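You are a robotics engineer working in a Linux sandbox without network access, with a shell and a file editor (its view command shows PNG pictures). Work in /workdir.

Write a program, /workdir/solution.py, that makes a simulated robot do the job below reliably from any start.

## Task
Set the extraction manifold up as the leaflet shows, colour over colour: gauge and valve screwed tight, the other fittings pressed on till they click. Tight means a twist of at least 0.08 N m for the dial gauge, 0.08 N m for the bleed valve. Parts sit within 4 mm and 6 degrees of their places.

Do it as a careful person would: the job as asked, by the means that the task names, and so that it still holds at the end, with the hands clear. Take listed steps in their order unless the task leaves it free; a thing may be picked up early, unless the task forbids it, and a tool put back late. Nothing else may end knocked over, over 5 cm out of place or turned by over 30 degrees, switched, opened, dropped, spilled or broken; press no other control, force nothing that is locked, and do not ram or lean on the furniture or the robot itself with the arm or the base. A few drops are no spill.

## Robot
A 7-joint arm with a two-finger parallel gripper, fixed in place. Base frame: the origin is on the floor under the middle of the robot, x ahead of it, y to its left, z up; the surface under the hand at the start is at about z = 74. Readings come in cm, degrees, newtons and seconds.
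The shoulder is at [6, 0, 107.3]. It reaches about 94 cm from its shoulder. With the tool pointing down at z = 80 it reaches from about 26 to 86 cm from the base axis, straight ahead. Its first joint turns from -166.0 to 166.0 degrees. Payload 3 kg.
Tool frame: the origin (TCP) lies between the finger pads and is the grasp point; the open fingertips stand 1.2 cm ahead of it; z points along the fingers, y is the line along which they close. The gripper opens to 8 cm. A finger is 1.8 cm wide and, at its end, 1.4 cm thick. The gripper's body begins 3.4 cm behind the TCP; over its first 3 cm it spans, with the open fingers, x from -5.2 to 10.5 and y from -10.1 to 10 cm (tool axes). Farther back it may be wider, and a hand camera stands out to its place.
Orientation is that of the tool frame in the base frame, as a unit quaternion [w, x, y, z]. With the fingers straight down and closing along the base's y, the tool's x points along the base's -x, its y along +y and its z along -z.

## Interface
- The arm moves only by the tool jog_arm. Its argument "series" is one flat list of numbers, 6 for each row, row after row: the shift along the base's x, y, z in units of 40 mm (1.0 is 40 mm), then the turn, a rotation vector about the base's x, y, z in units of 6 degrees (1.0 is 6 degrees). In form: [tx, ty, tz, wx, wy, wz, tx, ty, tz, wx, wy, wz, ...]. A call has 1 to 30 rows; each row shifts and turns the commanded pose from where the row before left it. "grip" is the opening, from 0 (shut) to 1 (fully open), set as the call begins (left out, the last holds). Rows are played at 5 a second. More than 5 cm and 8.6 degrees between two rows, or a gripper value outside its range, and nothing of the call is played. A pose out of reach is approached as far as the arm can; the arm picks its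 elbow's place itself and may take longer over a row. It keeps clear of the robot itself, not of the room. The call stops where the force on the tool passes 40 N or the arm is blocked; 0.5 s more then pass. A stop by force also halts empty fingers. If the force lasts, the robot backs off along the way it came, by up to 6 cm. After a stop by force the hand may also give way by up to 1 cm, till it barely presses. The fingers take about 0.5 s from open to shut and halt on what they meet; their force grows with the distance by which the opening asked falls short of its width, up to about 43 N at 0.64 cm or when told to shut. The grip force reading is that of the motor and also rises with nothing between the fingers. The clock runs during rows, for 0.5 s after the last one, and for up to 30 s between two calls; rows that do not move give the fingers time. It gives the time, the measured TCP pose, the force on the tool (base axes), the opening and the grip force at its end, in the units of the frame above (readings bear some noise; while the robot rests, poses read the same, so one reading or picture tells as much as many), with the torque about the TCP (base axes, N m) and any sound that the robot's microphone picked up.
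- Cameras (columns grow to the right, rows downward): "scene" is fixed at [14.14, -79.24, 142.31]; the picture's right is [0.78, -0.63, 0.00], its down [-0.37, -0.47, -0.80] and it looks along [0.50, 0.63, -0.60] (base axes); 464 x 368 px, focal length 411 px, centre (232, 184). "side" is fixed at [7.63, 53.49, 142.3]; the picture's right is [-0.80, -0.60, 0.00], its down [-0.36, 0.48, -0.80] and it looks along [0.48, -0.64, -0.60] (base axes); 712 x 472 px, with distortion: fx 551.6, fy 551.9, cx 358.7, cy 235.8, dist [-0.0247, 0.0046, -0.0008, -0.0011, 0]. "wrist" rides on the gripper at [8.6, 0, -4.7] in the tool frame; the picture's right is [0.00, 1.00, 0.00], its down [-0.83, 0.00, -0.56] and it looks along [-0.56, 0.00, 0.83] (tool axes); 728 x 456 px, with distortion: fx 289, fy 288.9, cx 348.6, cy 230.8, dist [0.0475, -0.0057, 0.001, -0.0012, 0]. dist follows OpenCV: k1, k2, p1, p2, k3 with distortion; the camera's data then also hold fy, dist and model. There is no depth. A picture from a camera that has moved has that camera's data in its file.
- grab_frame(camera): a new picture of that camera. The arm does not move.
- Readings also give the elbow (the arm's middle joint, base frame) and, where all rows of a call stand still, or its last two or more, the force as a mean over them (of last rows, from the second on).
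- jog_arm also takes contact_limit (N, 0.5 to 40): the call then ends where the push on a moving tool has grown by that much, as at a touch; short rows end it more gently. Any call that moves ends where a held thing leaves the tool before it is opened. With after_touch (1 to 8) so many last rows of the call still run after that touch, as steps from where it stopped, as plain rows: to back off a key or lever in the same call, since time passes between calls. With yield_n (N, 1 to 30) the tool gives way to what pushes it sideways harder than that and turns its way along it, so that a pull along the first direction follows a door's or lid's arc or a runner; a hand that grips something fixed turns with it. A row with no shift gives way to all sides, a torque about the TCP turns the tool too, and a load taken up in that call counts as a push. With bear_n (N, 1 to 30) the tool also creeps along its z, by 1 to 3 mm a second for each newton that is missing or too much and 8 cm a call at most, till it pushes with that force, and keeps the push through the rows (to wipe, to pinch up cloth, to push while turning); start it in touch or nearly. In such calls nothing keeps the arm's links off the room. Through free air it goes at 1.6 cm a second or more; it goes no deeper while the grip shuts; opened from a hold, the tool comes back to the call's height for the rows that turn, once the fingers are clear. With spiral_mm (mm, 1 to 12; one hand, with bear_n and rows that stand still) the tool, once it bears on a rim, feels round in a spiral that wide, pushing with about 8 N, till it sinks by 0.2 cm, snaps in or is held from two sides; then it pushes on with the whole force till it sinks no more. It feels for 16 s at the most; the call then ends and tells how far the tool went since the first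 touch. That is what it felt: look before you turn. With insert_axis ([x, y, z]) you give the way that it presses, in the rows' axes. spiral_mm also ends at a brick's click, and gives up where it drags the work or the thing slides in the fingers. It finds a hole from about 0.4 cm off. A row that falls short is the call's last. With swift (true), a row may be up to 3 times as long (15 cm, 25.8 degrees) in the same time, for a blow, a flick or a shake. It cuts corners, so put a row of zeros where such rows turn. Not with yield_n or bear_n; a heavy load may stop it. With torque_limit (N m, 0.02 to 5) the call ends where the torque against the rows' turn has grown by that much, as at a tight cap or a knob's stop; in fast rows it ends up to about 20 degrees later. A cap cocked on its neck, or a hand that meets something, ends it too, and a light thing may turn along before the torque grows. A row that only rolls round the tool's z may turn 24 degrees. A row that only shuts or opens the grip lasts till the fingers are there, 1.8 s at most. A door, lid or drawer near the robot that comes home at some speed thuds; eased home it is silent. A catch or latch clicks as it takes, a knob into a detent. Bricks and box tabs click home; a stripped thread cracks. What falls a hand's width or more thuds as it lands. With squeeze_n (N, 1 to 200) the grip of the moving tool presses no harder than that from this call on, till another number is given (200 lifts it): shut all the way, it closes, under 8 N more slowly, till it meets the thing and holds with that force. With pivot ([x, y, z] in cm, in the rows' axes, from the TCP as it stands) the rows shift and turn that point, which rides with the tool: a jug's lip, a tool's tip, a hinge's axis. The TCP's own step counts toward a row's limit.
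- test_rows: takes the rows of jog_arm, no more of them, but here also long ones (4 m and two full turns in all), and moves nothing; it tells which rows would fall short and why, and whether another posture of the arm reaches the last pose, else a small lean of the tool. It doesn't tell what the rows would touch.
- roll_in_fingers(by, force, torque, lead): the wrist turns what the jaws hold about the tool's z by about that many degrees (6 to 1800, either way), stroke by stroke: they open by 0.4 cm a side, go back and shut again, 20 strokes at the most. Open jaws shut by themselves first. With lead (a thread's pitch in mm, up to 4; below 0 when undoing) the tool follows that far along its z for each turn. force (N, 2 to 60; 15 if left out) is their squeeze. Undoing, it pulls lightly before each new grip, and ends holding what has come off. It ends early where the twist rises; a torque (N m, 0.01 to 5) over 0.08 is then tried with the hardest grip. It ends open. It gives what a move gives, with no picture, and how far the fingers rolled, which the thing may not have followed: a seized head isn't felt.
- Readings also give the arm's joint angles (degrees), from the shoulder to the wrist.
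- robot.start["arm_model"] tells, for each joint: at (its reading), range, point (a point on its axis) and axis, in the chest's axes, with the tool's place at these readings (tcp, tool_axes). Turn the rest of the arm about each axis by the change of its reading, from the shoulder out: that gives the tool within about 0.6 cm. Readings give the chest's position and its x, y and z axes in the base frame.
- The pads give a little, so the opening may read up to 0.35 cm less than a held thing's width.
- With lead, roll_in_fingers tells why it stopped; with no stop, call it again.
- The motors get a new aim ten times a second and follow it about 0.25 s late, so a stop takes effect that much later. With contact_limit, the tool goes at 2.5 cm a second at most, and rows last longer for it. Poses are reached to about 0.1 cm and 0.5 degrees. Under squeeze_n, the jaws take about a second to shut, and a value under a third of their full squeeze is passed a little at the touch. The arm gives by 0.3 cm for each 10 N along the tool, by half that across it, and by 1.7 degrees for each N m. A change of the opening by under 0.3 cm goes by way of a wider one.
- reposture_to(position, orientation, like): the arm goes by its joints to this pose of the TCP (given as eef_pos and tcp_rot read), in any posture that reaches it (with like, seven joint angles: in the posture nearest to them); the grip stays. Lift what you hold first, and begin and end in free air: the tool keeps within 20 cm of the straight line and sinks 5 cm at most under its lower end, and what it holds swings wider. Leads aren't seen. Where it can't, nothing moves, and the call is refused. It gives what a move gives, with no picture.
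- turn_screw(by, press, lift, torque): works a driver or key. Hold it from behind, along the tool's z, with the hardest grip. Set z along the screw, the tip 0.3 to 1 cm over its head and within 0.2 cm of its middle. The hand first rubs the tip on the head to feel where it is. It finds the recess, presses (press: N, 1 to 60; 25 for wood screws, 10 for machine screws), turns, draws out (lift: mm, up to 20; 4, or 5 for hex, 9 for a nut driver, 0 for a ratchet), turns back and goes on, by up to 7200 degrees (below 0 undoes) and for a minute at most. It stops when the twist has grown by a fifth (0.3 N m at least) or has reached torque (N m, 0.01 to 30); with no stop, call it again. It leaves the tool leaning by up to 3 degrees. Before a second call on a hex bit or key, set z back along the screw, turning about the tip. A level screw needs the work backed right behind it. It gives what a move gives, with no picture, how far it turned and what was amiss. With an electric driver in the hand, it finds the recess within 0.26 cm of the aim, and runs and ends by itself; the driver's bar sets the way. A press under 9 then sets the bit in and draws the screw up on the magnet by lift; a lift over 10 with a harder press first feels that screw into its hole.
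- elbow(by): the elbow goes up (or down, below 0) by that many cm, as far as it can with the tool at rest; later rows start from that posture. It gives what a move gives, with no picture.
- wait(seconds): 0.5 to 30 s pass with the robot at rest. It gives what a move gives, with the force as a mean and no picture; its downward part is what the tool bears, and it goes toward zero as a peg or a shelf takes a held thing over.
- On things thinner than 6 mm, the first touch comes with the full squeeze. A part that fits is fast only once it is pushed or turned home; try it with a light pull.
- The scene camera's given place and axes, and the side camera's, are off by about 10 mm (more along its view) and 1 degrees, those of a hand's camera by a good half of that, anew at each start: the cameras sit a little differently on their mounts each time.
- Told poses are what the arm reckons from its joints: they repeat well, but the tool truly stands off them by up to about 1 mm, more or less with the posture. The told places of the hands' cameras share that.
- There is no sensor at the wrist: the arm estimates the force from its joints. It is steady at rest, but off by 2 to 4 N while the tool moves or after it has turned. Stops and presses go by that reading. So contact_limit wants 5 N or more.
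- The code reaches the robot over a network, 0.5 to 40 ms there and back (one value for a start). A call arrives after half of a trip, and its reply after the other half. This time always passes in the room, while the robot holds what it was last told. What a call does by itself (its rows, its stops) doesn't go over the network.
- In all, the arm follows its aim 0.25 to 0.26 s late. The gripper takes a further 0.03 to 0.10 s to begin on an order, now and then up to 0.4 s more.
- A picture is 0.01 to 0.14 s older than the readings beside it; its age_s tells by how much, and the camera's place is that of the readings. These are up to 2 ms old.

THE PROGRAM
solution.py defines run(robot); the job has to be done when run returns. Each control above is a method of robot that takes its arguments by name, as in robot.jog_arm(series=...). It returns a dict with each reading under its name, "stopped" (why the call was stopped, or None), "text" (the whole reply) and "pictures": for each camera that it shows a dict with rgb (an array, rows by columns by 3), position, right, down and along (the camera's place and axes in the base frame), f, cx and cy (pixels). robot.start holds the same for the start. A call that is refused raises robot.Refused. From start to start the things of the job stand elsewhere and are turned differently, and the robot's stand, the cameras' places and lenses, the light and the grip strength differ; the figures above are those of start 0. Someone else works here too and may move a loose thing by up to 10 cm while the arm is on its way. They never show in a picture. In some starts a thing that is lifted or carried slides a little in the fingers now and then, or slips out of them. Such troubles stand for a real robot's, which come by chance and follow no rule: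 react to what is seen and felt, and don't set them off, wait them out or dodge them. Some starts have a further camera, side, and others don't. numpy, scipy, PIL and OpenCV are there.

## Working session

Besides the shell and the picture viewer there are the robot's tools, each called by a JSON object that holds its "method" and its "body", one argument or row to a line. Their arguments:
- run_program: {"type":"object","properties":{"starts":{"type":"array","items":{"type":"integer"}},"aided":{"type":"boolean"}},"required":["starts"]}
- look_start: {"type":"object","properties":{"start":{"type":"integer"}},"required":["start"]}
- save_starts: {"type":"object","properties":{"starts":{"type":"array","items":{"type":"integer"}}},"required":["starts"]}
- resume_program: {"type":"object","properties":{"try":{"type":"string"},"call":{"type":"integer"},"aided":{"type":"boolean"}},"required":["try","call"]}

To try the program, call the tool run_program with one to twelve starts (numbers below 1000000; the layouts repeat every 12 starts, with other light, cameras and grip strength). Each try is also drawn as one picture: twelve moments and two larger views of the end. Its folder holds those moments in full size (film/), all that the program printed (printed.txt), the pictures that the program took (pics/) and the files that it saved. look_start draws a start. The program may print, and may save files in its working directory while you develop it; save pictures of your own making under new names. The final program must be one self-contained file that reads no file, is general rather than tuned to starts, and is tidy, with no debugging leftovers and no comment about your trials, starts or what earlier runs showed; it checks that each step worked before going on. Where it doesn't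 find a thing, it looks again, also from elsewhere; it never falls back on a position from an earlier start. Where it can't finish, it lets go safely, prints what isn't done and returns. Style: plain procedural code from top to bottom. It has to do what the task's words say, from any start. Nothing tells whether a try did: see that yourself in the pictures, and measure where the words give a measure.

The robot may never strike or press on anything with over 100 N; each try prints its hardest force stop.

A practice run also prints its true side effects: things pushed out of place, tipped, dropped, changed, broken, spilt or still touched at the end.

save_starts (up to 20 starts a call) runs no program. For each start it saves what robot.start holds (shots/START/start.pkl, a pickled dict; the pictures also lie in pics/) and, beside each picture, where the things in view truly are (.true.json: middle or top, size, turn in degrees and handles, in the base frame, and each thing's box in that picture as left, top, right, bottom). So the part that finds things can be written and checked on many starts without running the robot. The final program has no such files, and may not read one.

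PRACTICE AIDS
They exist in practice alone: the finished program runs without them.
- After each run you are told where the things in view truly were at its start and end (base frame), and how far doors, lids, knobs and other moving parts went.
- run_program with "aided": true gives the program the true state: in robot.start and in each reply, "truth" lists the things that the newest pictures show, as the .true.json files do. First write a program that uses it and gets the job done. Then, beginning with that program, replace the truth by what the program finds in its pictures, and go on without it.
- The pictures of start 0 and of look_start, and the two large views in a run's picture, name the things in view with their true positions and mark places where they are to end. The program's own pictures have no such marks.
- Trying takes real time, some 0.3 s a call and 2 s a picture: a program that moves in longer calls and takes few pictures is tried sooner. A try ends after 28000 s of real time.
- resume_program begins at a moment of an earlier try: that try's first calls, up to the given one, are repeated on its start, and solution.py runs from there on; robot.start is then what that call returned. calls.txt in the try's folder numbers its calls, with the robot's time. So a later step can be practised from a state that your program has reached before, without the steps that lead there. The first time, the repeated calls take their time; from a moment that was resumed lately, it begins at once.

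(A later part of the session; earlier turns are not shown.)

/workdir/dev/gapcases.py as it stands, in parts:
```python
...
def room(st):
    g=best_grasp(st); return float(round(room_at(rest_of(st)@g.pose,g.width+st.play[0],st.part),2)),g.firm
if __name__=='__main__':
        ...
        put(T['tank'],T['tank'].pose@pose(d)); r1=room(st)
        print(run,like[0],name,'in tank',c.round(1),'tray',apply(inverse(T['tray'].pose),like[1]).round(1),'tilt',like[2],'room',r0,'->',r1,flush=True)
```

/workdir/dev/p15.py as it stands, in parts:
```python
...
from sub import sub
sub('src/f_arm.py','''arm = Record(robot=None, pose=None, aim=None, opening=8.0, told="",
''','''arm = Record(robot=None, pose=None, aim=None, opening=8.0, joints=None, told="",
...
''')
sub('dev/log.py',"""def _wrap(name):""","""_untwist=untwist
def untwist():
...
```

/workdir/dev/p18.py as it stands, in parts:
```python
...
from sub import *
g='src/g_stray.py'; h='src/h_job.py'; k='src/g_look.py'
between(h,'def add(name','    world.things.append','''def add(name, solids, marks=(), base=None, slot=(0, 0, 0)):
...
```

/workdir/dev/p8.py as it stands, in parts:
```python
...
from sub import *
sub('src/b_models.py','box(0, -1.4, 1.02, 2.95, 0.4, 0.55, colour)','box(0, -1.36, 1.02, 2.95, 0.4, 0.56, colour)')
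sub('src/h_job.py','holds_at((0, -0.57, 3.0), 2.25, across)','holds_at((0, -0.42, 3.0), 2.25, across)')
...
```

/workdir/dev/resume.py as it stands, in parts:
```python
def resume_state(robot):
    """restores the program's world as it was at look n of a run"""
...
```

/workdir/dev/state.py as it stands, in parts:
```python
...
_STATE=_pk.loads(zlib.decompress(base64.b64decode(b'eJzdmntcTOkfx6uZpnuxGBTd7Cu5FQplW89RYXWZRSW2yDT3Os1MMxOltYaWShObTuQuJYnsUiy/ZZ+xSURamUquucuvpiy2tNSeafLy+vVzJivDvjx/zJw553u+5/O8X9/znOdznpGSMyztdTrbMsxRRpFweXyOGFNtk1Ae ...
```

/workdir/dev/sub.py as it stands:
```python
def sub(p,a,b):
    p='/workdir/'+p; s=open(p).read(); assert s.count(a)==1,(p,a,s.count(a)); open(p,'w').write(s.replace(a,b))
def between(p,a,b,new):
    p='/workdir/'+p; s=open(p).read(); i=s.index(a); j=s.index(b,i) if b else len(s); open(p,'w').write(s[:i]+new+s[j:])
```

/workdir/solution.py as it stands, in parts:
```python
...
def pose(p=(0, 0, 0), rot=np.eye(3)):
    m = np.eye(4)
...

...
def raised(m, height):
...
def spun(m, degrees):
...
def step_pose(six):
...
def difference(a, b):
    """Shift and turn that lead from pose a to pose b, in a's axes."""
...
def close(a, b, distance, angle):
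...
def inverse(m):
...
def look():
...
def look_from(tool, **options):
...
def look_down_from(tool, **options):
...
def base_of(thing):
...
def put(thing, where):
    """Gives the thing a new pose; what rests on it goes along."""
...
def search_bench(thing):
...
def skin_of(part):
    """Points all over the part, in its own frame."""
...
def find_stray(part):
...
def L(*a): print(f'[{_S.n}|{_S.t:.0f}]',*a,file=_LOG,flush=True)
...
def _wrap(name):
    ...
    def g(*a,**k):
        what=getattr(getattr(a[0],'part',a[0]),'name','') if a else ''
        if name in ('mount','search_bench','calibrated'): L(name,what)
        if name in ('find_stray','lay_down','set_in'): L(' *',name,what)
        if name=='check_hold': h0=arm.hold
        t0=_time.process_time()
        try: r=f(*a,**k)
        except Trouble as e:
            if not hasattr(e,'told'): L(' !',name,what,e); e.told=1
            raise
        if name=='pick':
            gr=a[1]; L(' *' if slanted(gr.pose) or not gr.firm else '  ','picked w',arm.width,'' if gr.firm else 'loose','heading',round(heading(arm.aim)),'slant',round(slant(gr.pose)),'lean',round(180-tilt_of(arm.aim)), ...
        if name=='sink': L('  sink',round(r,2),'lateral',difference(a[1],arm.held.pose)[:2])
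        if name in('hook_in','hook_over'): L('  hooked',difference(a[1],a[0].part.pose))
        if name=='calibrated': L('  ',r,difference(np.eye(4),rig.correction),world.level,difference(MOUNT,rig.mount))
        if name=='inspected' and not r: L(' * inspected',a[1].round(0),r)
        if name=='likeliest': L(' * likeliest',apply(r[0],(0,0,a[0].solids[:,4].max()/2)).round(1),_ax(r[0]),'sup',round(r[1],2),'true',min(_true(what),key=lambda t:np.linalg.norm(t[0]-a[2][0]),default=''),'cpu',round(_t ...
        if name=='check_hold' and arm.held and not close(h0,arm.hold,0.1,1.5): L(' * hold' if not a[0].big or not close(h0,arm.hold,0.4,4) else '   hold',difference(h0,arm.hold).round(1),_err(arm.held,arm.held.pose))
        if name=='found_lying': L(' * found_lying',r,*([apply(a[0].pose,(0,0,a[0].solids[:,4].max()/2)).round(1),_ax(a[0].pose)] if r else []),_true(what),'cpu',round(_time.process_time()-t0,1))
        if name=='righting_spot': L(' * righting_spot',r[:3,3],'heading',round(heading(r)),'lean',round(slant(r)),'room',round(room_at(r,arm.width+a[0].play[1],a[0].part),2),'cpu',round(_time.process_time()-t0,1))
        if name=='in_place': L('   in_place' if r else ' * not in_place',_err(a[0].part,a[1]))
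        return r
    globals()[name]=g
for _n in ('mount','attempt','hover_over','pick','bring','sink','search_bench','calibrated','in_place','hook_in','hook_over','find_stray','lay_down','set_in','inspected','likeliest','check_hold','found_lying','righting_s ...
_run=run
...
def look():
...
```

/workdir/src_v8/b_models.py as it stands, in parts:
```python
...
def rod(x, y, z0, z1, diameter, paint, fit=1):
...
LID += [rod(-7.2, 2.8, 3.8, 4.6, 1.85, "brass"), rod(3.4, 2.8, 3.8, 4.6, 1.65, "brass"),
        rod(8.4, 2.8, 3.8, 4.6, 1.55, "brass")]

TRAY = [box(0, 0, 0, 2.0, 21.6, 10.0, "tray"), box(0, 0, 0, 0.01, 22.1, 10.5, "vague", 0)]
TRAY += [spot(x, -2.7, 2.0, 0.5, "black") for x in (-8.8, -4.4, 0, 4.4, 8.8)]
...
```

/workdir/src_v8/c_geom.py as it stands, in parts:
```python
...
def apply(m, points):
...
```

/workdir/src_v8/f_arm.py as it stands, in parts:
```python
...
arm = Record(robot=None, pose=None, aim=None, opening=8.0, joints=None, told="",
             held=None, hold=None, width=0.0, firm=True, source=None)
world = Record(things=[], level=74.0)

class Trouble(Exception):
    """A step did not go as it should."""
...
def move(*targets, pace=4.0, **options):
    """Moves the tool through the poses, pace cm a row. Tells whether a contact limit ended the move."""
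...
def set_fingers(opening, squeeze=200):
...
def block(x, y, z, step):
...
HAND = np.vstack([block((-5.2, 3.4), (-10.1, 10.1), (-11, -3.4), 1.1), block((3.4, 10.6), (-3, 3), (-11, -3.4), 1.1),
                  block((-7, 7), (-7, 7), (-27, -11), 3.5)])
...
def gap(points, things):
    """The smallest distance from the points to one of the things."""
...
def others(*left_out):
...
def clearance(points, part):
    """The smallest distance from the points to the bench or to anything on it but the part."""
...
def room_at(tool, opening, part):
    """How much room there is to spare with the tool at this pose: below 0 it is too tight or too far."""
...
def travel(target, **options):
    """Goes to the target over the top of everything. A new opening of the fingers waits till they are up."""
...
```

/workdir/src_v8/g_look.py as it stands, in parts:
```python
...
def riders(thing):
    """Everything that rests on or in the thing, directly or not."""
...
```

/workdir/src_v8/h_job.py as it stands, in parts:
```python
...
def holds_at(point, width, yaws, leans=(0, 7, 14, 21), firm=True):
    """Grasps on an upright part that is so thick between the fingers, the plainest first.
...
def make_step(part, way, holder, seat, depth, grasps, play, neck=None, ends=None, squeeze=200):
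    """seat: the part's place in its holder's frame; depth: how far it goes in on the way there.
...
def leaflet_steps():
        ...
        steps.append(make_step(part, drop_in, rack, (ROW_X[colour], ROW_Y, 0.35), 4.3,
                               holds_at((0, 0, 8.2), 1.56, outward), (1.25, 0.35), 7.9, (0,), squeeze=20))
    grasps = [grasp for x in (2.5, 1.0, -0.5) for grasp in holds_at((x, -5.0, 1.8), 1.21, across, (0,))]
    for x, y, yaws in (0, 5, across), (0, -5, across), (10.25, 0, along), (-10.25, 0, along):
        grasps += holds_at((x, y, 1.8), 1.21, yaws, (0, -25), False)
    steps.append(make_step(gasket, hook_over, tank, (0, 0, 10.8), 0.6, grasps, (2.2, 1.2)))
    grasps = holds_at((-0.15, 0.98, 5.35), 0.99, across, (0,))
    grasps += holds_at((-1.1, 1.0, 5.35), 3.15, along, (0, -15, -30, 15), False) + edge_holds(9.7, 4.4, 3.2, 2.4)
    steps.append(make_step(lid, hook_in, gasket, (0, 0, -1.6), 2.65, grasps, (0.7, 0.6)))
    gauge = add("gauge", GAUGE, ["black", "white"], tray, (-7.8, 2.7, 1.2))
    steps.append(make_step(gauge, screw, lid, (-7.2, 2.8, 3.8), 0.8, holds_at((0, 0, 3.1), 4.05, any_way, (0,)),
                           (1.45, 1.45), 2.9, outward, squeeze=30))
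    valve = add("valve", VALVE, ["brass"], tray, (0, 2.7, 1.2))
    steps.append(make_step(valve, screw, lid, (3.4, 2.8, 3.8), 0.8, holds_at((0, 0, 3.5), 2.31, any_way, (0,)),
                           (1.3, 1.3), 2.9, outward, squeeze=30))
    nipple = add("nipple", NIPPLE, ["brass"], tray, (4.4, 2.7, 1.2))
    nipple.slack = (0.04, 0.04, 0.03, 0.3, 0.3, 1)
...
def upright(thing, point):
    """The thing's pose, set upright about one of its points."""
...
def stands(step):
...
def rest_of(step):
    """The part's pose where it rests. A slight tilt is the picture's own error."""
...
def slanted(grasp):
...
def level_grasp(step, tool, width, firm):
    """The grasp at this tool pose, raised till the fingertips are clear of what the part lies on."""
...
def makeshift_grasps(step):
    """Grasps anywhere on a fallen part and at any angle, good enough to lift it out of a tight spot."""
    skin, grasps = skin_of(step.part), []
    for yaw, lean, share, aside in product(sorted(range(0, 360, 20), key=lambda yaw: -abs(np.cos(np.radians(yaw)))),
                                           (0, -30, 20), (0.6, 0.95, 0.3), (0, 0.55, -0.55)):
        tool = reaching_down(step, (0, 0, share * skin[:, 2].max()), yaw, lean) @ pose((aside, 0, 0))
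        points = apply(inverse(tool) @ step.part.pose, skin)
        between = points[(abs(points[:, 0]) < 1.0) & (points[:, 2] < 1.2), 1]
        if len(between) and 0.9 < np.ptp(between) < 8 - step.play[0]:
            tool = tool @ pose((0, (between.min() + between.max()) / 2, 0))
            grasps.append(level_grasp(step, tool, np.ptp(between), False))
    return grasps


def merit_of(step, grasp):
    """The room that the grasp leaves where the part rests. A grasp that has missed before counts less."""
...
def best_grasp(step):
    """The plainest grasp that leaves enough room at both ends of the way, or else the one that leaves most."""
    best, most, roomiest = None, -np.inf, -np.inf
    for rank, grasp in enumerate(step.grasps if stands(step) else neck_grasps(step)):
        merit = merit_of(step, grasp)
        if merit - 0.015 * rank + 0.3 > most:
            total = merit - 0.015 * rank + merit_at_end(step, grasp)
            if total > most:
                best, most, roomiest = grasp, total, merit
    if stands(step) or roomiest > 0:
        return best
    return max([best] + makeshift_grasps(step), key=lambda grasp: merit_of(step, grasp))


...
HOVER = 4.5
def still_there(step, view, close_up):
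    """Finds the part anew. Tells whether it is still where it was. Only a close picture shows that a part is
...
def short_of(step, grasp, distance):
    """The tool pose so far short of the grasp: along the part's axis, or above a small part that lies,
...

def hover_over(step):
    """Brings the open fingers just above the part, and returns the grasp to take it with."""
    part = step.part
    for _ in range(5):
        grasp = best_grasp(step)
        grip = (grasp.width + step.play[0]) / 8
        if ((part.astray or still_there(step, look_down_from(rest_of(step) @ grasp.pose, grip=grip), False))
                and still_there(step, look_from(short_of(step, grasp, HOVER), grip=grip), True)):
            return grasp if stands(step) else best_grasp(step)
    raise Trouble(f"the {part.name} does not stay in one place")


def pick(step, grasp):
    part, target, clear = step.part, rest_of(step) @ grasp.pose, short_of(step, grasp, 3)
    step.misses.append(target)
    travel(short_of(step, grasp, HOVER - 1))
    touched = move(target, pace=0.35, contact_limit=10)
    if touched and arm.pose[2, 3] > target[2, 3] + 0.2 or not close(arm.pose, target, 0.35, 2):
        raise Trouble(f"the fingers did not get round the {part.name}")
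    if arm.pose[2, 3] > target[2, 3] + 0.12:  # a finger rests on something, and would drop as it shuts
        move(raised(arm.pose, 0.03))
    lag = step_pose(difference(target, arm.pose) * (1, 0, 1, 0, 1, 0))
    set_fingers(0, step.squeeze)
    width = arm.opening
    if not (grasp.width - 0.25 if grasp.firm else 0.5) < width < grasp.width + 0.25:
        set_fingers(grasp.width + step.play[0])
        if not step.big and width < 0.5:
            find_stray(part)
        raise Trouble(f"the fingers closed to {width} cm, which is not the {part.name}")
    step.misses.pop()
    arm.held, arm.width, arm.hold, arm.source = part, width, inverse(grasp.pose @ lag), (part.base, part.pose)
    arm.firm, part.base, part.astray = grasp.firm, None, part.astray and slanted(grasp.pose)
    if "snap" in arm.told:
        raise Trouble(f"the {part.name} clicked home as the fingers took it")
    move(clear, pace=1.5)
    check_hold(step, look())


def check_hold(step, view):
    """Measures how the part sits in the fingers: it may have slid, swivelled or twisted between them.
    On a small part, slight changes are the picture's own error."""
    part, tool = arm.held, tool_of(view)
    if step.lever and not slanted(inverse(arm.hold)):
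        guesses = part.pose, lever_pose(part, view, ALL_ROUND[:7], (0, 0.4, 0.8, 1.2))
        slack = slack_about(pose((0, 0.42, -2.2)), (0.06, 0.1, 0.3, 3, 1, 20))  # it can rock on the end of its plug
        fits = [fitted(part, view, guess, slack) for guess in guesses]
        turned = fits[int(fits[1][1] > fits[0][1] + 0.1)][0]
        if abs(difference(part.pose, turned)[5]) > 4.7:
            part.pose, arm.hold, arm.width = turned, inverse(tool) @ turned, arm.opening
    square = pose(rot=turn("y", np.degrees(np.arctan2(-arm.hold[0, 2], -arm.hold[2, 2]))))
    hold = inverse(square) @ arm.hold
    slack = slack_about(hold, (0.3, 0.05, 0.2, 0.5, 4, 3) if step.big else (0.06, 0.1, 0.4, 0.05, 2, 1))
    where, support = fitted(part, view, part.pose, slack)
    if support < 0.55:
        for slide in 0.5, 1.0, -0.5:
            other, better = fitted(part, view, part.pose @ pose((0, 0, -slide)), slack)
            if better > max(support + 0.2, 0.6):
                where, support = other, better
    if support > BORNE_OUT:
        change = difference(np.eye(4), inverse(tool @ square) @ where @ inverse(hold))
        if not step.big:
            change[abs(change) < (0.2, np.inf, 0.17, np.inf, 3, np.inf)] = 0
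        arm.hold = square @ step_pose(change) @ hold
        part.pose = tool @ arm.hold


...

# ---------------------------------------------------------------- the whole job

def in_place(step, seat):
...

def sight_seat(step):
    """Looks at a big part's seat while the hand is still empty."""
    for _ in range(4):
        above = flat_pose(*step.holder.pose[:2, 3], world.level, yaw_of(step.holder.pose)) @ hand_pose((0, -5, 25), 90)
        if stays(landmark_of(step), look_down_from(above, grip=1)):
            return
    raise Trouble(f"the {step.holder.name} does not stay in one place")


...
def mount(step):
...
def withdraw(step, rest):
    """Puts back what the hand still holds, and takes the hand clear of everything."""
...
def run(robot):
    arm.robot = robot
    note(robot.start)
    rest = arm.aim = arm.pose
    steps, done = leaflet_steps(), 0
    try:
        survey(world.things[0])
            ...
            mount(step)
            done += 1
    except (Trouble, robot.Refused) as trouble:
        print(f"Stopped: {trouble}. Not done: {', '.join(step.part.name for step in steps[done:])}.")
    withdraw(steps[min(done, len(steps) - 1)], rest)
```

```bash
cd /workdir && cut -c1-260 runs/063_start5009/printed.txt | head -16; grep -v "fit " runs/063_start5009/log.txt | cut -c1-220 | head -30; grep "fit lid" runs/063_start5009/log.txt | cut -c1-200
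```

```text
room -0.2674714112874226
touch False
gripped 0.99 [('tank', [58.2, -11.5, 79.7], -109.0, 0), ('gasket', [58.2, -11.5, 85.3], -109.0, 0), ('lid', [58.2, -11.6, 86.3], -109.0, 0)] F (array([-1.4,  0.5, -0.5]), array([-0.03, -0.01,  0.22]))
stopped False
drag (-7, 0, 0) 0.3 [('tank', [58.7, -10.1, 79.7], -109.0, 0), ('gasket', [58.7, -10.2, 85.3], -109.0, 0), ('lid', [58.8, -10.1, 86.3], -109.0, 0)] F (array([ -3.4, -10.6,   0.3]), array([ 0.07, -0.32, -0.1 ]))
stopped False
drag (-7, 0, 0) 1.0 [('tank', [60.3, -5.5, 79.7], -109.0, 0), ('gasket', [60.3, -5.6, 85.3], -109.0, 0), ('lid', [60.4, -5.4, 86.3], -109.0, 0)] F (array([-3.3, -9.8, -0.4]), array([ 0.1 , -0.05,  0.14]))
released [('tank', [60.3, -5.5, 79.7], -109.0, 0), ('gasket', [60.2, -5.6, 85.3], -109.0, 0), ('lid', [60.3, -5.4, 86.3], -109.0, 0)] F (array([ 0.6,  1.3, -1.4]), array([0.01, 0.37, 0.21]))
room -0.2686851874889611
touch False
gripped 0.99 [('tank', [60.3, -5.5, 79.7], -109.0, 0), ('gasket', [60.3, -5.6, 85.3], -109.0, 0), ('lid', [60.4, -5.4, 86.3], -109.0, 0)] F (array([-1.4, -0.7,  1.7]), array([ 0.35, -0.28,  0.02]))
stopped False
drag (7, 0, 0) 0.3 [('tank', [59.8, -6.9, 79.7], -109.0, 0), ('gasket', [59.8, -6.9, 85.3], -109.0, 0), ('lid', [59.8, -7.0, 86.3], -109.0, 0)] F (array([ 6.8, 12.1, -1.2]), array([-0.1 ,  0.22, -0.13]))
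stopped False
drag (7, 0, 0) 1.0 [('tank', [58.3, -11.3, 79.8], -109.0, 0), ('gasket', [58.4, -11.3, 85.4], -109.0, 0), ('lid', [58.3, -11.4, 86.3], -109.0, 0)] F (array([ 5.1, 14.8, -0.5]), array([ 0.05,  0.04, -0.19]))
released [('tank', [58.4, -11.3, 79.7], -109.0, 0), ('gasket', [58.4, -11.3, 85.3], -109.0, 0), ('lid', [58.2, -11.3, 86.3], -109.0, 0)] F (array([-0.9, -1.3, -0.3]), array([ 0.13, -0.12, -0.11]))
[242|575]    TRUTH tank [58.2, -11.5, 79.7] -109.0 -> [58.7, -10.1, 79.7] -109.0 0
[242|575]    TRUTH rack [58.3, -11.4, 79.9] -109.0 -> [58.9, -10.1, 79.9] -109.0 0
[242|575]    TRUTH gasket [58.2, -11.5, 85.3] -109.0 -> [58.7, -10.2, 85.3] -109.0 0
[242|575]    TRUTH lid [58.2, -11.6, 86.3] -109.0 -> [58.8, -10.1, 86.3] -109.0 0
[242|575]    TRUTH gauge [63.2, -5.7, 89.0] -77.0 -> [63.9, -4.2, 89.0] -77.0 0
[242|575]    TRUTH valve [59.7, -15.7, 88.8] -125.0 -> [60.4, -14.2, 88.9] -125.0 0
[242|575]    TRUTH nipple [58.1, -20.4, 89.3] -109.0 -> [58.7, -18.9, 89.4] -109.0 0
[245|579]    TRUTH tank [58.7, -10.1, 79.7] -109.0 -> [60.3, -5.5, 79.7] -109.0 0
[245|579]    TRUTH rack [58.9, -10.1, 79.9] -109.0 -> [60.5, -5.5, 79.9] -109.0 0
[245|579]    TRUTH gasket [58.7, -10.2, 85.3] -109.0 -> [60.3, -5.6, 85.3] -109.0 0
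[245|579]    TRUTH lid [58.8, -10.1, 86.3] -109.0 -> [60.4, -5.4, 86.3] -109.0 0
[245|579]    TRUTH gauge [63.9, -4.2, 89.0] -77.0 -> [65.4, 0.4, 89.0] -77.0 0
[245|579]    TRUTH valve [60.4, -14.2, 88.9] -125.0 -> [62.0, -9.6, 88.8] -125.0 0
[245|579]    TRUTH nipple [58.7, -18.9, 89.4] -109.0 -> [60.3, -14.3, 89.3] -109.0 0
[258|592]    TRUTH tank [60.3, -5.5, 79.7] -109.0 -> [59.8, -6.9, 79.7] -109.0 0
[258|592]    TRUTH rack [60.5, -5.5, 79.9] -109.0 -> [60.0, -6.8, 79.9] -109.0 0
[258|592]    TRUTH gasket [60.3, -5.6, 85.3] -109.0 -> [59.8, -6.9, 85.3] -109.0 0
[258|592]    TRUTH lid [60.4, -5.4, 86.3] -109.0 -> [59.8, -7.0, 86.3] -109.0 0
[258|592]    TRUTH gauge [65.4, 0.5, 89.0] -77.0 -> [64.8, -1.1, 89.1] -77.0 0
[258|592]    TRUTH valve [61.9, -9.6, 88.8] -125.0 -> [61.3, -11.1, 88.9] -125.0 0
[258|592]    TRUTH nipple [60.2, -14.3, 89.3] -109.0 -> [59.7, -15.8, 89.3] -109.0 0
[261|597]    TRUTH tank [59.8, -6.9, 79.7] -109.0 -> [58.3, -11.3, 79.8] -109.0 0
[261|597]    TRUTH rack [60.0, -6.8, 79.9] -109.0 -> [58.5, -11.3, 79.9] -109.0 0
[261|597]    TRUTH gasket [59.8, -6.9, 85.3] -109.0 -> [58.4, -11.3, 85.4] -109.0 0
[261|597]    TRUTH lid [59.8, -7.0, 86.3] -109.0 -> [58.3, -11.4, 86.3] -109.0 0
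[261|597]    TRUTH gauge [64.8, -1.1, 89.1] -77.0 -> [63.4, -5.5, 89.1] -77.0 0
[261|597]    TRUTH valve [61.3, -11.1, 88.9] -125.0 -> [59.9, -15.5, 88.9] -125.0 0
[261|597]    TRUTH nipple [59.7, -15.8, 89.3] -109.0 -> [58.2, -20.3, 89.3] -109.0 0
[268|603] search_bench lid
[273|625]    jog_arm stopped in row 12: the force on the tool changed by as much as was asked; the commanded pose now lies on the row's line, as far along as the tool got [] F [-2.5, 1.6, 3.7] w 1.67 []
[236|567]    stays fit lid 0.87 d [ 0.02  0.11 -0.02  0.03 -0.05 -0.14] err [-0.06  0.05  0.05] yaw -0.3 tilt 0.3/0
[252|585]    stays fit lid 0.82 d [ 0.46 -0.04 -0.02  0.04  0.    0.  ] err [-0.02 -0.03  0.03] yaw -0.3 tilt 0.2/0
[268|603]    stays fit lid 0.14 d [-0.38  0.04 -0.04  0.02  0.03 -0.02] err [ 0.35  0.05 -0.01] yaw -0.3 tilt 0.2/0
[270|608]    search_ben fit lid 0.91 d [ 0.08 -0.2  -0.   -0.02  0.02 -1.21] err [-0.02  0.03  0.02] yaw -0.2 tilt 0.0/0
[270|608]    search_ben fit lid 0.15 d [-0.28  0.23 -0.01  0.   -0.    1.3 ] err [ 0.7  -1.23  0.02] yaw -15.7 tilt 0.0/0
[290|641]    stays fit lid 0.00 d [ 0.03  0.14  0.    0.   -0.    0.08] err [ 0.   -4.83  0.02] yaw -0.1 tilt 0.0/0
[290|641]    stays fit lid 0.48 d [ 0.02 -0.18  0.   -0.08 -0.02 -1.26] err [0.01 0.03 0.02] yaw -0.3 tilt 0.1/0
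[292|646]    search_ben fit lid 0.83 d [-0.11 -0.24 -0.   -0.03  0.01  1.81] err [-0.04  0.02  0.02] yaw -0.2 tilt 0.0/0
[292|646]    search_ben fit lid 0.14 d [-0.28  0.06 -0.   -0.   -0.01 -0.16] err [ 0.89 -1.28  0.02] yaw -17.2 tilt 0.0/0
```

View /workdir/runs/063_start5009/film.png

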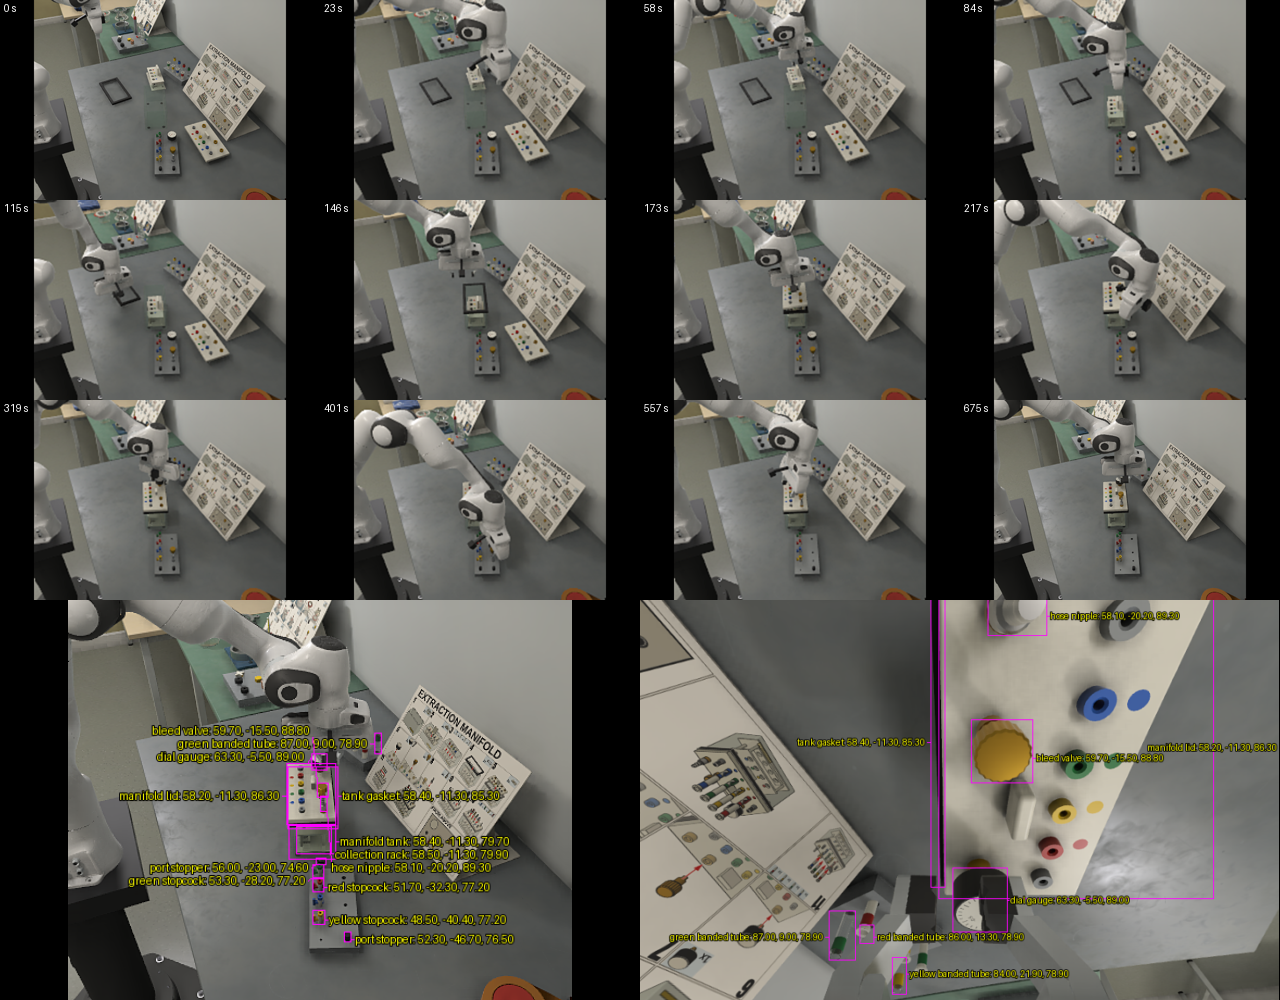

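```bash
cd /workdir && grep -n -B9 -A5 "40 N" runs/062_start5008/log.txt | cut -c1-250; n=$(grep "40 N" runs/062_start5008/log.txt | head -1 | sed 's/^\[\([0-9]*\)|.*/\1/'); awk -v n=$n '$1>=n-6 && $1<=n+2' runs/062_start5008/joints.txt | cut -c1-140; grep -B6 -A3 "40 N" runs/049_start2009/log.txt 2>/dev/null| cut -c1-250
```

```text
46-[45|90]    in_place fit rack 0.95 d [ 0.06 -0.01  0.02  0.43  0.15  0.16] err [ 0.   -0.02  0.02] yaw -0.0 tilt 0.5/0
47-[45|90]    in_place err [-0.07  0.03 -0.  ] yaw -0.2 tilt 0.0/0
48-[45|90] mount gasket
49-[47|94]    stays fit rack 1.00 d [ 0.02  0.02 -0.03 -0.05 -0.04 -0.09] err [ 0.02  0.01 -0.02] yaw -0.1 tilt 0.4/0
50-[49|96]    stays fit gasket 1.00 d [-0.01  0.06  0.01  0.    0.01  0.06] err [-0.05  0.02  0.  ] yaw 0.1 tilt 0.0/0
51-[51|101]    stays fit gasket 1.00 d [-0.01 -0.01  0.06 -0.01  0.02  0.04] err [-0.06  0.01  0.07] yaw 0.1 tilt 0.0/0
52-[56|107]    g fit gasket 0.66 d [-0.03  0.04  0.03  0.53  0.06  0.01] err [-0.09 -0.   -0.03] yaw 0.0 tilt 0.3/0
53-[56|107]    picked w 1.19  heading 92 slant 0 lean 0 room 0.67 [0.  0.3]
54-[60|112]    g fit gasket 0.66 d [-0.    0.   -0.01  0.15  0.01 -0.02] err [-0.1  -0.03 -0.05] yaw -0.3 tilt 0.2/0
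55:[65|120]    jog_arm stopped in row 10: the force on the tool passed its limit at 40 N (the readings are from after the stop); the commanded pose is now the measured one [] F [0.2, 1.9, -0.9] w 1.19 []
56-[67|123]   hooked [-0.16  0.05  0.04  0.2  -0.28 -0.11]
57-[69|126]    TRUTH gasket [56.8, -9.5, 87.2] -70.0 -> [56.8, -9.3, 85.3] -70.0 0
58-[69|126]    in_place fit gasket 0.70 d [-0.13 -0.02  0.02 -0.09  0.02 -0.02] err [-0.02 -0.06  0.07] yaw -0.2 tilt 0.1/0
59-[69|126]    in_place err [ 0.11 -0.04  0.05] yaw -0.2 tilt 0.0/0
60-[69|126] mount lid
59 jog_arm 52.92 -13.45 88.5 124 | 25.2 11.0 -40.0 139.3 12.4 33.2 -134.4 | 19.3 0.4 137.09 
61 jog_arm 52.6 -14.05 88.18 125 | 22.6 10.7 -38.4 140.3 17.5 31.3 -140.0 | 19.18 -0.01 137.22 
62 jog_arm 52.64 -14.08 87.1 125 | 21.6 12.5 -37.0 140.2 20.0 30.1 -141.8 | 20.2 0.32 136.71 
63 jog_arm 52.92 -13.35 87.09 124 | 22.2 12.7 -36.7 139.9 19.6 30.3 -140.5 | 20.3 0.49 136.7 
64 jog_arm 52.98 -13.27 86.96 124 | 24.1 13.6 -38.2 139.1 15.3 31.7 -136.2 | 20.6 0.89 136.49 
65 jog_arm 52.91 -13.32 86.73 124 | 23.9 13.8 -38.0 139.4 15.6 30.8 -136.5 | 20.72 0.99 136.4 
66 jog_arm 52.91 -13.32 86.72 124 | 23.9 13.8 -38.0 139.4 15.6 30.8 -136.5 | 20.72 0.99 136.4 
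67 jog_arm 52.91 -13.32 91.23 124 | 26.2 6.2 -41.5 139.2 6.1 36.5 -129.8 | 17.0 -0.69 138.01 
[129|188]    in_place fit yellow tube 0.30 d [ 0.01  0.    0.02 -0.36  0.29 -0.  ] 
[129|188]    in_place 
[129|188] mount gasket
[132|193]    stays fit rack 1.00 d [ 0.07 -0.02  0.01 -0.06 -0.01 -0.03] 
[134|195]    stays fit gasket 1.00 d [0.09 0.03 0.09 0.04 0.05 0.03] 
[136|200]    stays fit gasket 1.00 d [ 0.02 -0.03  0.01  0.01  0.01  0.09] 
[138|203]    jog_arm stopped in row 5: the force on the tool passed its limit at 40 N (the readings are from after the stop); the commanded pose is now the measured one [] F [-0.7, 0.3, -0.3] w 3.38 []
[138|203]  ! pick gasket the fingers did not get round the gasket
[141|207]    stays fit rack 1.00 d [ 0.01  0.   -0.   -0.05 -0.    0.04] 
[143|213]    stays fit gasket 0.00 d [0. 0. 0. 0. 0. 0.] 
```

```bash
cd /workdir && sed -i 's/d=(-np.sign(c\[0\])\*4.5,0,0) if .*/d=(-np.sign(c[0])*7.0,0,0)/' dev/gapcases.py && python3 - <<'EOF'
import sys; sys.path.insert(0,'dev')
from sub import *
sub('dev/gapcases.py',"g=best_grasp(st); return float(round(room_at(rest_of(st)@g.pose,g.width+st.play[0],st.part),2)),g.firm","g=best_grasp(st); return float(round(room_at(rest_of(st)@g.pose,g.width+st.play[0],st.part),2)),float(round(clearance(apply(rest_of(st)@g.pose,HAND),st.part),2)),g.firm")
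sub('dev/gapcases.py',"'->',r1,flush=True)","'->',r1,'free',round(gap(apply(T['tank'].pose,block((-11,11),(-5.7,5.7),(1,12),1.5)),others(T['tank'],*riders(T['tank']))),1),flush=True)")
EOF
time timeout 570 python3 dev/gapcases.py
```

```text
062_start5004 199 left stopper in tank [12.4  3.   0.5] tray [-19.7   3.1   0.5] tilt 91 room (-1.16, -0.36, False) -> (0.11, 0.93, False) free 4.6
062_start5005 211 left stopper in tank [14.6 -5.   0.6] tray [-10.5  -8.    0.5] tilt 92 room (-0.81, -0.01, False) -> (-0.08, 0.72, False) free 7.1
062_start5005 547 blue stopcock in tank [-12.3  -6.    1.5] tray [-37.2 -11.5   1.4] tilt 3 room (-1.15, -0.35, True) -> (-0.45, 0.35, True) free -1.0
062_start5007 142 valve in tank [11.6  6.   1. ] tray [-16.2  13.3   0.9] tilt 65 room (-1.04, -0.24, False) -> (0.11, 1.02, False) free 6.4
062_start5007 563 green stopcock in tank [13.  -0.5  0.6] tray [-14.    7.1   0.6] tilt 89 room (-1.19, -0.39, False) -> (0.11, 1.43, False) free 8.1
062_start5008 256 valve in tank [ 2.2 12.1  0.9] tray [-32.9  11.1   0.8] tilt 66 room (0.11, 1.11, False) -> (0.11, 1.11, False) free 3.8
062_start5009 232 left stopper in tank [11.5  1.7  0.5] tray [-14.7  -2.5   0.5] tilt 89 room (-1.2, -0.4, False) -> (-0.87, -0.07, False) free 5.8
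real	2m6.360s
user	1m49.134s
sys	0m0.228s
```

```bash
cd /workdir && grep -h "picked" runs/0[4-6]*/log.txt | grep -o "room -[0-9.]*" | sort -k2 -n | uniq -c | head -8; python3 - <<'EOF'
import sys; sys.path.insert(0,'dev')
from sub import *
H='src/h_job.py'
sub('src/f_arm.py','world = Record(things=[], level=74.0)','world = Record(things=[], level=74.0, slid=0.0)')
sub(H,'''    skin, grasps = skin_of(step.part), []
''','''    skin = skin_of(step.part)
''')
sub(H,"(0, -30, 20), (0.6, 0.95, 0.3)","(0, -12, -30, 20), (0.6, 0.95, 0.3)")
sub(H,'''            grasps.append(level_grasp(step, tool, np.ptp(between), False))
    return grasps
''','''            yield level_grasp(step, tool, np.ptp(between), False)
''')
sub(H,'''    if stands(step) or roomiest > 0:
        return best
    return max([best] + makeshift_grasps(step), key=lambda grasp: merit_of(step, grasp))
''','''    for grasp in [] if stands(step) or roomiest > 0 else makeshift_grasps(step):
        best, roomiest = max((best, roomiest), (grasp, merit_of(step, grasp)), key=lambda entry: entry[1])
        if roomiest > 0.2:
            break
    return best


def hand_room(step, grasp):
    return clearance(apply(rest_of(step) @ grasp.pose, HAND), step.part)
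''')
between(H,'def hover_over(step):','def check_hold(step, view):','''def hover_over(step):
    """Brings the open fingers just above the part, and returns the grasp to take it with."""
    part = step.part
    for _ in range(5):
        grasp = best_grasp(step)
        if len(step.misses) > 1 and hand_room(step, grasp) < -0.2:
            step.stuck = True
            raise Trouble(f"there is no room for the hand at the {part.name}")
        target, grip = rest_of(step) @ grasp.pose, (grasp.width + step.play[0]) / 8
        step.misses.append(target)
        there = ((part.astray or still_there(step, look_down_from(target, grip=grip), False))
                 and still_there(step, look_from(short_of(step, grasp, HOVER), grip=grip), True))
        step.misses.pop()
        if there:
            return grasp if stands(step) else best_grasp(step)
    raise Trouble(f"the {part.name} does not stay in one place")


def close_on(step, grasp):
    """Shuts the fingers on the part, and returns the grasp as it has come out."""
    part, target = step.part, rest_of(step) @ grasp.pose
    step.misses.append(target)
    travel(short_of(step, grasp, HOVER - 1))
    touched = move(target, pace=0.35, contact_limit=10)
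    if touched and arm.pose[2, 3] > target[2, 3] + 0.2 or not close(arm.pose, target, 0.35, 2):
        raise Trouble(f"the fingers did not get round the {part.name}")
    if arm.pose[2, 3] > target[2, 3] + 0.12:  # a finger rests on something, and would drop as it shuts
        move(raised(arm.pose, 0.03))
    lag = step_pose(difference(target, arm.pose) * (1, 0, 1, 0, 1, 0))
    set_fingers(0, step.squeeze)
    width = arm.opening
    if step.lever and grasp.firm and not stands(step) and abs(width - 1.1) < 0.15:  # it lies with its lever up
        middle = part.pose @ pose((*step.point[:2], 0))
        part.pose = min(spun(middle, 90), spun(middle, -90), key=lambda m: m[2, 1])
        grasp = Record(pose=inverse(part.pose) @ target, width=width, firm=True)
    if not (grasp.width - 0.25 if grasp.firm else 0.5) < width < grasp.width + 0.25:
        set_fingers(grasp.width + step.play[0])
        if not step.big and width < 0.5:
            find_stray(part)
        raise Trouble(f"the fingers closed to {width} cm, which is not the {part.name}")
    step.misses.pop()
    return Record(pose=grasp.pose @ lag, width=width, firm=grasp.firm)


def pick(step, grasp):
    part, clear = step.part, short_of(step, grasp, 3)
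    grasp = close_on(step, grasp)
    arm.held, arm.width, arm.hold, arm.source = part, grasp.width, inverse(grasp.pose), (part.base, part.pose)
    arm.firm, part.base, part.astray = grasp.firm, None, part.astray and slanted(grasp.pose)
    if "snap" in arm.told:
        raise Trouble(f"the {part.name} clicked home as the fingers took it")
    move(clear, pace=1.5)
    check_hold(step, look())


''')
sub(H,'''# ---------------------------------------------------------------- the whole job
''','''# ---------------------------------------------------------------- making room beside the tank

def slide_tank(lid, distance):
    """Slides the closed tank along its length by the lid's handle, as far as the way is free."""
    tank, body = base_of(lid), block((-11, 11), (-5.7, 5.7), (1, 15), 1.5)
    handle = make_step(lid, None, lid.base, LID_SEAT, 0, holds_at((0, 0.98, 6.2), 0.99, (90, -90), (0,)), (0.7, 0.7))
    if hand_room(handle, best_grasp(handle)) < 0.3:
        return
    grasp = hover_over(handle)
    for shift in np.outer((1, 0.75, 0.5), distance * upright(lid, handle.point)[:3, 0]):
        if gap(apply(tank.pose, body) + shift, others(tank, *riders(tank))) > 0.7:
            close_on(handle, grasp)
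            start = arm.pose
            move(pose(shift) @ arm.aim, pace=0.4, contact_limit=30)
            shift = (arm.pose - start)[:3, 3] * (1, 1, 0)
            world.slid += shift @ lid.pose[:3, 0]
            put(tank, pose(shift) @ tank.pose)
            set_fingers(grasp.width + handle.play[1])
            move(raised(arm.aim, HOVER), pace=1.5)
            search_bench(lid)
            return


def make_room(step):
    """Slides the tank away from a fitting that has fallen too close to its end for the hand to get at it."""
    x, y, _ = apply(inverse(step.holder.pose), apply(step.part.pose, step.point))
    if 10.7 < abs(x) < 20 and abs(y) < 14 and abs(world.slid) < 2 and hand_room(step, best_grasp(step)) < 0.5:
        slide_tank(step.holder, -8.5 * np.sign(x))


def slide_back(lid):
    try:
        slide_tank(lid, -world.slid)
    except Trouble as trouble:
        print(f"Trouble: {trouble}.")


# ---------------------------------------------------------------- the whole job
''')
sub(H,'''            sight_seat(step)
        grasp, seat''','''            sight_seat(step)
        if step.part.astray and step.holder.name == "lid":
            make_room(step)
        grasp, seat''')
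sub(H,'''            done += 1
''','''            done += 1
            if abs(world.slid) > 2:
                slide_back(step.holder)
''')
sub(H,"make_step(lid, hook_in, gasket, (0, 0, -1.6), 2.65","make_step(lid, hook_in, gasket, LID_SEAT, 2.65")
sub('src/b_models.py','''        rod(8.4, 2.8, 3.8, 4.6, 1.55, "brass")]
''','''        rod(8.4, 2.8, 3.8, 4.6, 1.55, "brass")]
LID_SEAT = (0, 0, -1.6)
''')
sub('dev/log.py',"if name in ('find_stray','lay_down','set_in'): L(' *',name,what)","if name in ('find_stray','lay_down','set_in'): L(' *',name,what)\n        if name=='slide_tank': L(' * slide_tank',a[1],'slid',world.slid)")
sub('dev/log.py',"'found_lying','righting_spot'): _wrap","'found_lying','righting_spot','slide_tank'): _wrap")
EOF
dev/mk.sh && python3 dev/names.py && awk 'length>120' solution.py; sed -i 's/\*7.0,0,0/*8.0,0,0/' dev/gapcases.py; time timeout 500 python3 dev/gapcases.py
```

```text
      1 room -1.77
      1 room -0.99
      1 room -0.86
      1 room -0.83
      1 room -0.82
      1 room -0.44
      1 room -0.42
      1 room -0.4
unused globals []
062_start5004 199 left stopper in tank [12.4  3.   0.5] tray [-19.7   3.1   0.5] tilt 91 room (-1.16, -0.36, False) -> (0.0, 0.8, True) free 3.6
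062_start5005 211 left stopper in tank [14.6 -5.   0.6] tray [-10.5  -8.    0.5] tilt 92 room (-0.81, -0.01, False) -> (0.11, 0.92, False) free 7.9
062_start5005 547 blue stopcock in tank [-12.3  -6.    1.5] tray [-37.2 -11.5   1.4] tilt 3 room (-1.15, -0.35, True) -> (0.29, 1.09, True) free -1.0
062_start5007 142 valve in tank [11.6  6.   1. ] tray [-16.2  13.3   0.9] tilt 65 room (-1.04, -0.24, False) -> (0.11, 1.2, False) free 7.4
062_start5007 563 green stopcock in tank [13.  -0.5  0.6] tray [-14.    7.1   0.6] tilt 89 room (-1.19, -0.39, False) -> (0.11, 0.93, False) free 9.1
062_start5008 256 valve in tank [ 2.2 12.1  0.9] tray [-32.9  11.1   0.8] tilt 66 room (0.11, 1.11, False) -> (0.11, 1.11, False) free 3.8
062_start5009 232 left stopper in tank [11.5  1.7  0.5] tray [-14.7  -2.5   0.5] tilt 89 room (-1.2, -0.4, False) -> (-0.57, 0.23, False) free 6.4
real	1m28.923s
user	1m25.013s
sys	0m0.139s
```

```bash
cd /workdir && python3 - <<'EOF'
import sys; sys.path.insert(0,'dev')
from sub import *
H='src/h_job.py'
between(H,'def slide_tank(lid, distance):','def make_room(step):','''def slide_tank(lid, distance):
    """Slides the closed tank along its length by the lid's handle, as far as the way is free."""
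    tank, body = base_of(lid), block((-11, 11), (-5.7, 5.7), (1, 15), 1.5)
    handle = make_step(lid, None, lid.base, LID_SEAT, 0, holds_at((0, 0.98, 6.2), 0.99, (90, -90), (0,)), (0.7, 0.7))
    if hand_room(handle, best_grasp(handle)) < 0.3:
        return
    grasp, before = hover_over(handle), rest_of(handle)
    shifts = [pose(share * distance * before[:3, 0]) for share in (1, 0.75, 0.5)]
    free = [shift for shift in shifts if gap(apply(shift @ tank.pose, body), others(tank, *riders(tank))) > 0.7]
    if free:
        close_on(handle, grasp)
        move(free[0] @ arm.aim, pace=0.4, contact_limit=30)
        set_fingers(grasp.width + handle.play[1])
        move(raised(arm.aim, HOVER), pace=1.5)
        put(tank, free[0] @ tank.pose)
        search_bench(lid)
        world.slid += difference(before, lid.pose)[0]


''')
EOF
cat > dev/xgap.py <<'EOF'


def run(robot):
    steps,T=resume_state(robot)
    for k,t in T.items():
        if k not in _STATE['things']: t.base=t.pose=None
    st=steps[_NAME]; st.part.pose=pose(_C); st.part.near=np.r_[_C[:2],world.level]; st.part.base=None; st.part.astray=True
    try:
        mount(st); print('mounted; slid',world.slid)
        if abs(world.slid)>2: slide_back(T['lid']); print('slid',world.slid)
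    except Trouble as e: print('STOP',e)
    withdraw(st,arm.aim)
EOF
cat > dev/gap.sh <<'EOF'
#!/bin/bash
# gap.sh RUN N NAME
cd /workdir; python3 dev/embed.py $1 $2
c=$(grep "^\[$2|.*likeliest" runs/$1/log.txt | tail -1 | sed 's/.*likeliest \[ *\([^]]*\)\].*/\1/' | sed 's/  */,/g')
printf "\n_NAME='%s'\n_C=np.array([%s])\n" "$3" "$c" >> dev/state.py
dev/mk.sh dev/log.py dev/state.py dev/resume.py dev/xgap.py; tail -2 dev/state.py
EOF
chmod +x dev/gap.sh; dev/gap.sh 062_start5009 232 "left stopper"
```

```text
_NAME='left stopper'
_C=np.array([56.,-22.9,74.6])
```

{"method": "resume_program", "body": {
  "try": "062_start5009",
  "call": 232,
  "aided": true
}}

```text
start 5009: the program ran to its end; ended at 701 s after 37 calls; force stops 0; side effects: none; picture: runs/064_start5009/film.png
truly, at the start (base frame, cm): manifold tank middle [58.2, -11.5, 79.7], turned -109.0 degrees; collection rack middle [69.1, 16.1, 78.9], turned -100.0 degrees; tank gasket middle [44.4, 15.9, 74.5], turned -84.0 degrees; manifold lid middle [71.4, -38.6, 77.0], turned -92.0 degrees; red banded tube middle [86.0, 13.3, 78.9], turned -77.0 degrees; yellow banded tube middle [84.0, 21.9, 78.9], turned -77.0 degrees; green banded tube middle [87.0, 9.0, 78.9], turned -77.0 degrees; blue banded tube middle [85.0, 17.6, 78.9], turned -77.0 degrees; dial gauge middle [58.3, -31.2, 77.1], turned -111.0 degrees; bleed valve middle [55.5, -38.5, 76.9], turned -111.0 degrees; hose nipple middle [53.9, -42.6, 77.4], turned -111.0 degrees; port stopper middle [47.3, -44.7, 76.5], turned -111.0 degrees; port stopper middle [52.3, -46.7, 76.5], turned -111.0 degrees; red stopcock middle [51.7, -32.2, 77.2], turned -111.0 degrees; yellow stopcock middle [48.5, -40.4, 77.2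], turned -111.0 degrees; green stopcock middle [53.3, -28.2, 77.2], turned -111.0 degrees
truly, at the end (base frame, cm): manifold tank middle [60.8, -4.3, 79.7], turned -109.0 degrees; collection rack middle [61.0, -4.2, 79.9], turned -109.0 degrees; tank gasket middle [60.8, -4.3, 85.3], turned -109.0 degrees; manifold lid middle [61.0, -4.2, 86.3], turned -109.0 degrees; red banded tube middle [86.0, 13.3, 78.9], turned -77.0 degrees; yellow banded tube middle [84.0, 21.9, 78.9], turned -77.0 degrees; green banded tube middle [87.0, 9.0, 78.9], turned -77.0 degrees; blue banded tube middle [85.0, 17.6, 78.9], turned -77.0 degrees; bleed valve middle [62.5, -8.3, 88.8], turned -125.0 degrees; hose nipple middle [60.9, -13.1, 89.3], turned -109.0 degrees; port stopper middle [56.7, -15.4, 74.6], turned -140.0 degrees; port stopper middle [52.3, -46.7, 76.5], turned -112.0 degrees; red stopcock middle [51.7, -32.3, 77.2], turned -111.0 degrees; yellow stopcock middle [48.5, -40.4, 77.2], turned -112.0 degrees; green stopcock middle [53.3, -28.2, 77.2], turned -112.0 degrees; blue stopcock middle [50.1, -36.3, 77.2], turned -112.0 degrees
Trouble: the fingers closed to 0.0 cm, which is not the left stopper.
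Trouble: the hand met something on its way.
Trouble: there is no room for the hand at the left stopper.
STOP the left stopper could not be put in its place
```

```bash
cd /workdir && grep -v "TRUTH \(rack\|gasket\|lid\|gauge\|valve\|nipple\)" runs/064_start5009/log.txt | cut -c1-220; cat runs/064_start5009/joints.txt | cut -c1-50 | tail -22
```

```text
[233|564] mount left stopper
[233|564]  * find_stray left stopper
[237|569]    inspected fit left stopper 0.03 d [-0.01  0.07  0.   -0.89  0.04  0.  ] err [-0.01  0.17  1.21] yaw 123.0 tilt 0.9/90
[239|572]    inspected fit left stopper 0.15 d [-0.09 -0.07 -0.01  0.59 -1.14  0.  ] err [-0.09  0.03  1.19] yaw 123.0 tilt 1.3/90
[239|572]  * likeliest [ 56.  -23.   74.7] tilt 88 bear -33 sup 0.88 true ([56.0, -23.0, 74.6], -123.0, 90) cpu 4.9
[239|572]  * slide_tank -8.5 slid 0.0
[242|592]    stays fit lid 0.84 d [-0.02  0.07 -0.06  0.05 -0.   -0.07] err [-0.09  0.01  0.01] yaw -0.2 tilt 0.3/0
[244|593]    stays fit lid 0.84 d [ 0.03  0.02  0.03  0.03 -0.02 -0.05] err [-0.07  0.03  0.04] yaw -0.3 tilt 0.2/0
[250|606] search_bench lid
[252|610]    TRUTH tank [58.2, -11.5, 79.7] -109.0 -> [60.8, -4.3, 79.7] -109.0 0
[252|610]    search_ben fit lid 0.91 d [-0.18 -0.03 -0.03 -0.01  0.01  1.91] err [-0.01 -0.04  0.01] yaw -0.1 tilt 0.0/0
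[255|633]    still_ther fit left stopper 0.95 d [ 0.04 -0.03 -0.04  0.54 -0.22  0.01] err [-0.05 -0.   -0.  ] yaw 90.5 tilt 87.5/90
[259|651]  * find_stray left stopper
[264|658]    inspected fit left stopper 0.00 d [0. 0. 0. 0. 0. 0.] err [ 0.1  -6.7   3.66] yaw 107.5 tilt 87.5/90
[266|661]    inspected fit left stopper 0.00 d [0. 0. 0. 0. 0. 0.] err [ 0.1  -6.7   3.66] yaw 107.5 tilt 87.5/90
[266|661]  * likeliest [ 56.7 -15.4  74.7] tilt 66 bear -53 sup 0.91 true ([56.7, -15.4, 74.6], -140.0, 90) cpu 4.8
[266|661]  ! pick left stopper the fingers closed to 0.0 cm, which is not the left stopper
[268|686]    jog_arm stopped in row 4: the force on the tool changed by as much as was asked; the commanded pose now lies on the row's line, as far along as the tool got [] F [0.9, -0.6, 1.9] w 3.74 []
[268|686]  ! hover_over left stopper the hand met something on its way
[268|686]  ! hover_over left stopper there is no room for the hand at the left stopper
[268|686]  ! mount left stopper the left stopper could not be put in its place
241 jog_arm 59.01 -11.82 95.31 82 | -7.0 8.1 -5.6 
243 jog_arm 59.07 -11.82 94.04 82 | -7.0 9.5 -5.5 
245 jog_arm 59.13 -11.84 93.02 82 | -7.1 10.7 -5.5
246 jog_arm 59.11 -11.89 89.56 82 | -7.4 14.5 -5.2
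247 jog_arm 59.08 -11.87 89.54 82 | -7.6 14.4 -5.0
248 jog_arm 61.86 -4.44 89.57 75 | -2.4 16.6 -2.2 
249 jog_arm 61.86 -4.43 89.56 75 | -2.4 16.6 -2.2 
250 jog_arm 61.98 -3.93 94.03 74 | -1.9 12.0 -2.1 
251 jog_arm 48.09 -6.07 112.01 7 | -6.8 -23.3 -1.2
253 jog_arm 56.29 -24.15 95.37 110 | -10.1 9.1 -13
254 jog_arm 56.33 -24.0 79.96 110 | -11.6 28.5 -12
256 jog_arm 56.16 -24.09 78.99 109 | -11.6 29.9 -1
257 jog_arm 56.21 -24.11 75.41 109 | -12.0 35.2 -1
258 jog_arm 56.22 -24.11 75.46 109 | -12.0 35.2 -1
259 jog_arm 56.22 -24.11 75.46 109 | -12.0 35.1 -1
260 jog_arm 56.24 -24.01 95.45 109 | -12.0 8.9 -11
261 jog_arm 53.12 -22.34 99.63 23 | -7.1 11.2 -16.
263 jog_arm 56.18 -15.54 95.52 15 | -3.3 15.2 -12.
265 jog_arm 56.79 -16.19 95.57 106 | -5.2 5.4 -8.6
267 jog_arm 57.71 -15.64 95.49 202 | -15.1 7.4 -1.
268 jog_arm 57.71 -15.6 88.35 201 | -11.7 15.4 -5.
269 jog_arm 57.68 -15.59 95.22 201 | -11.8 7.6 -5.
```

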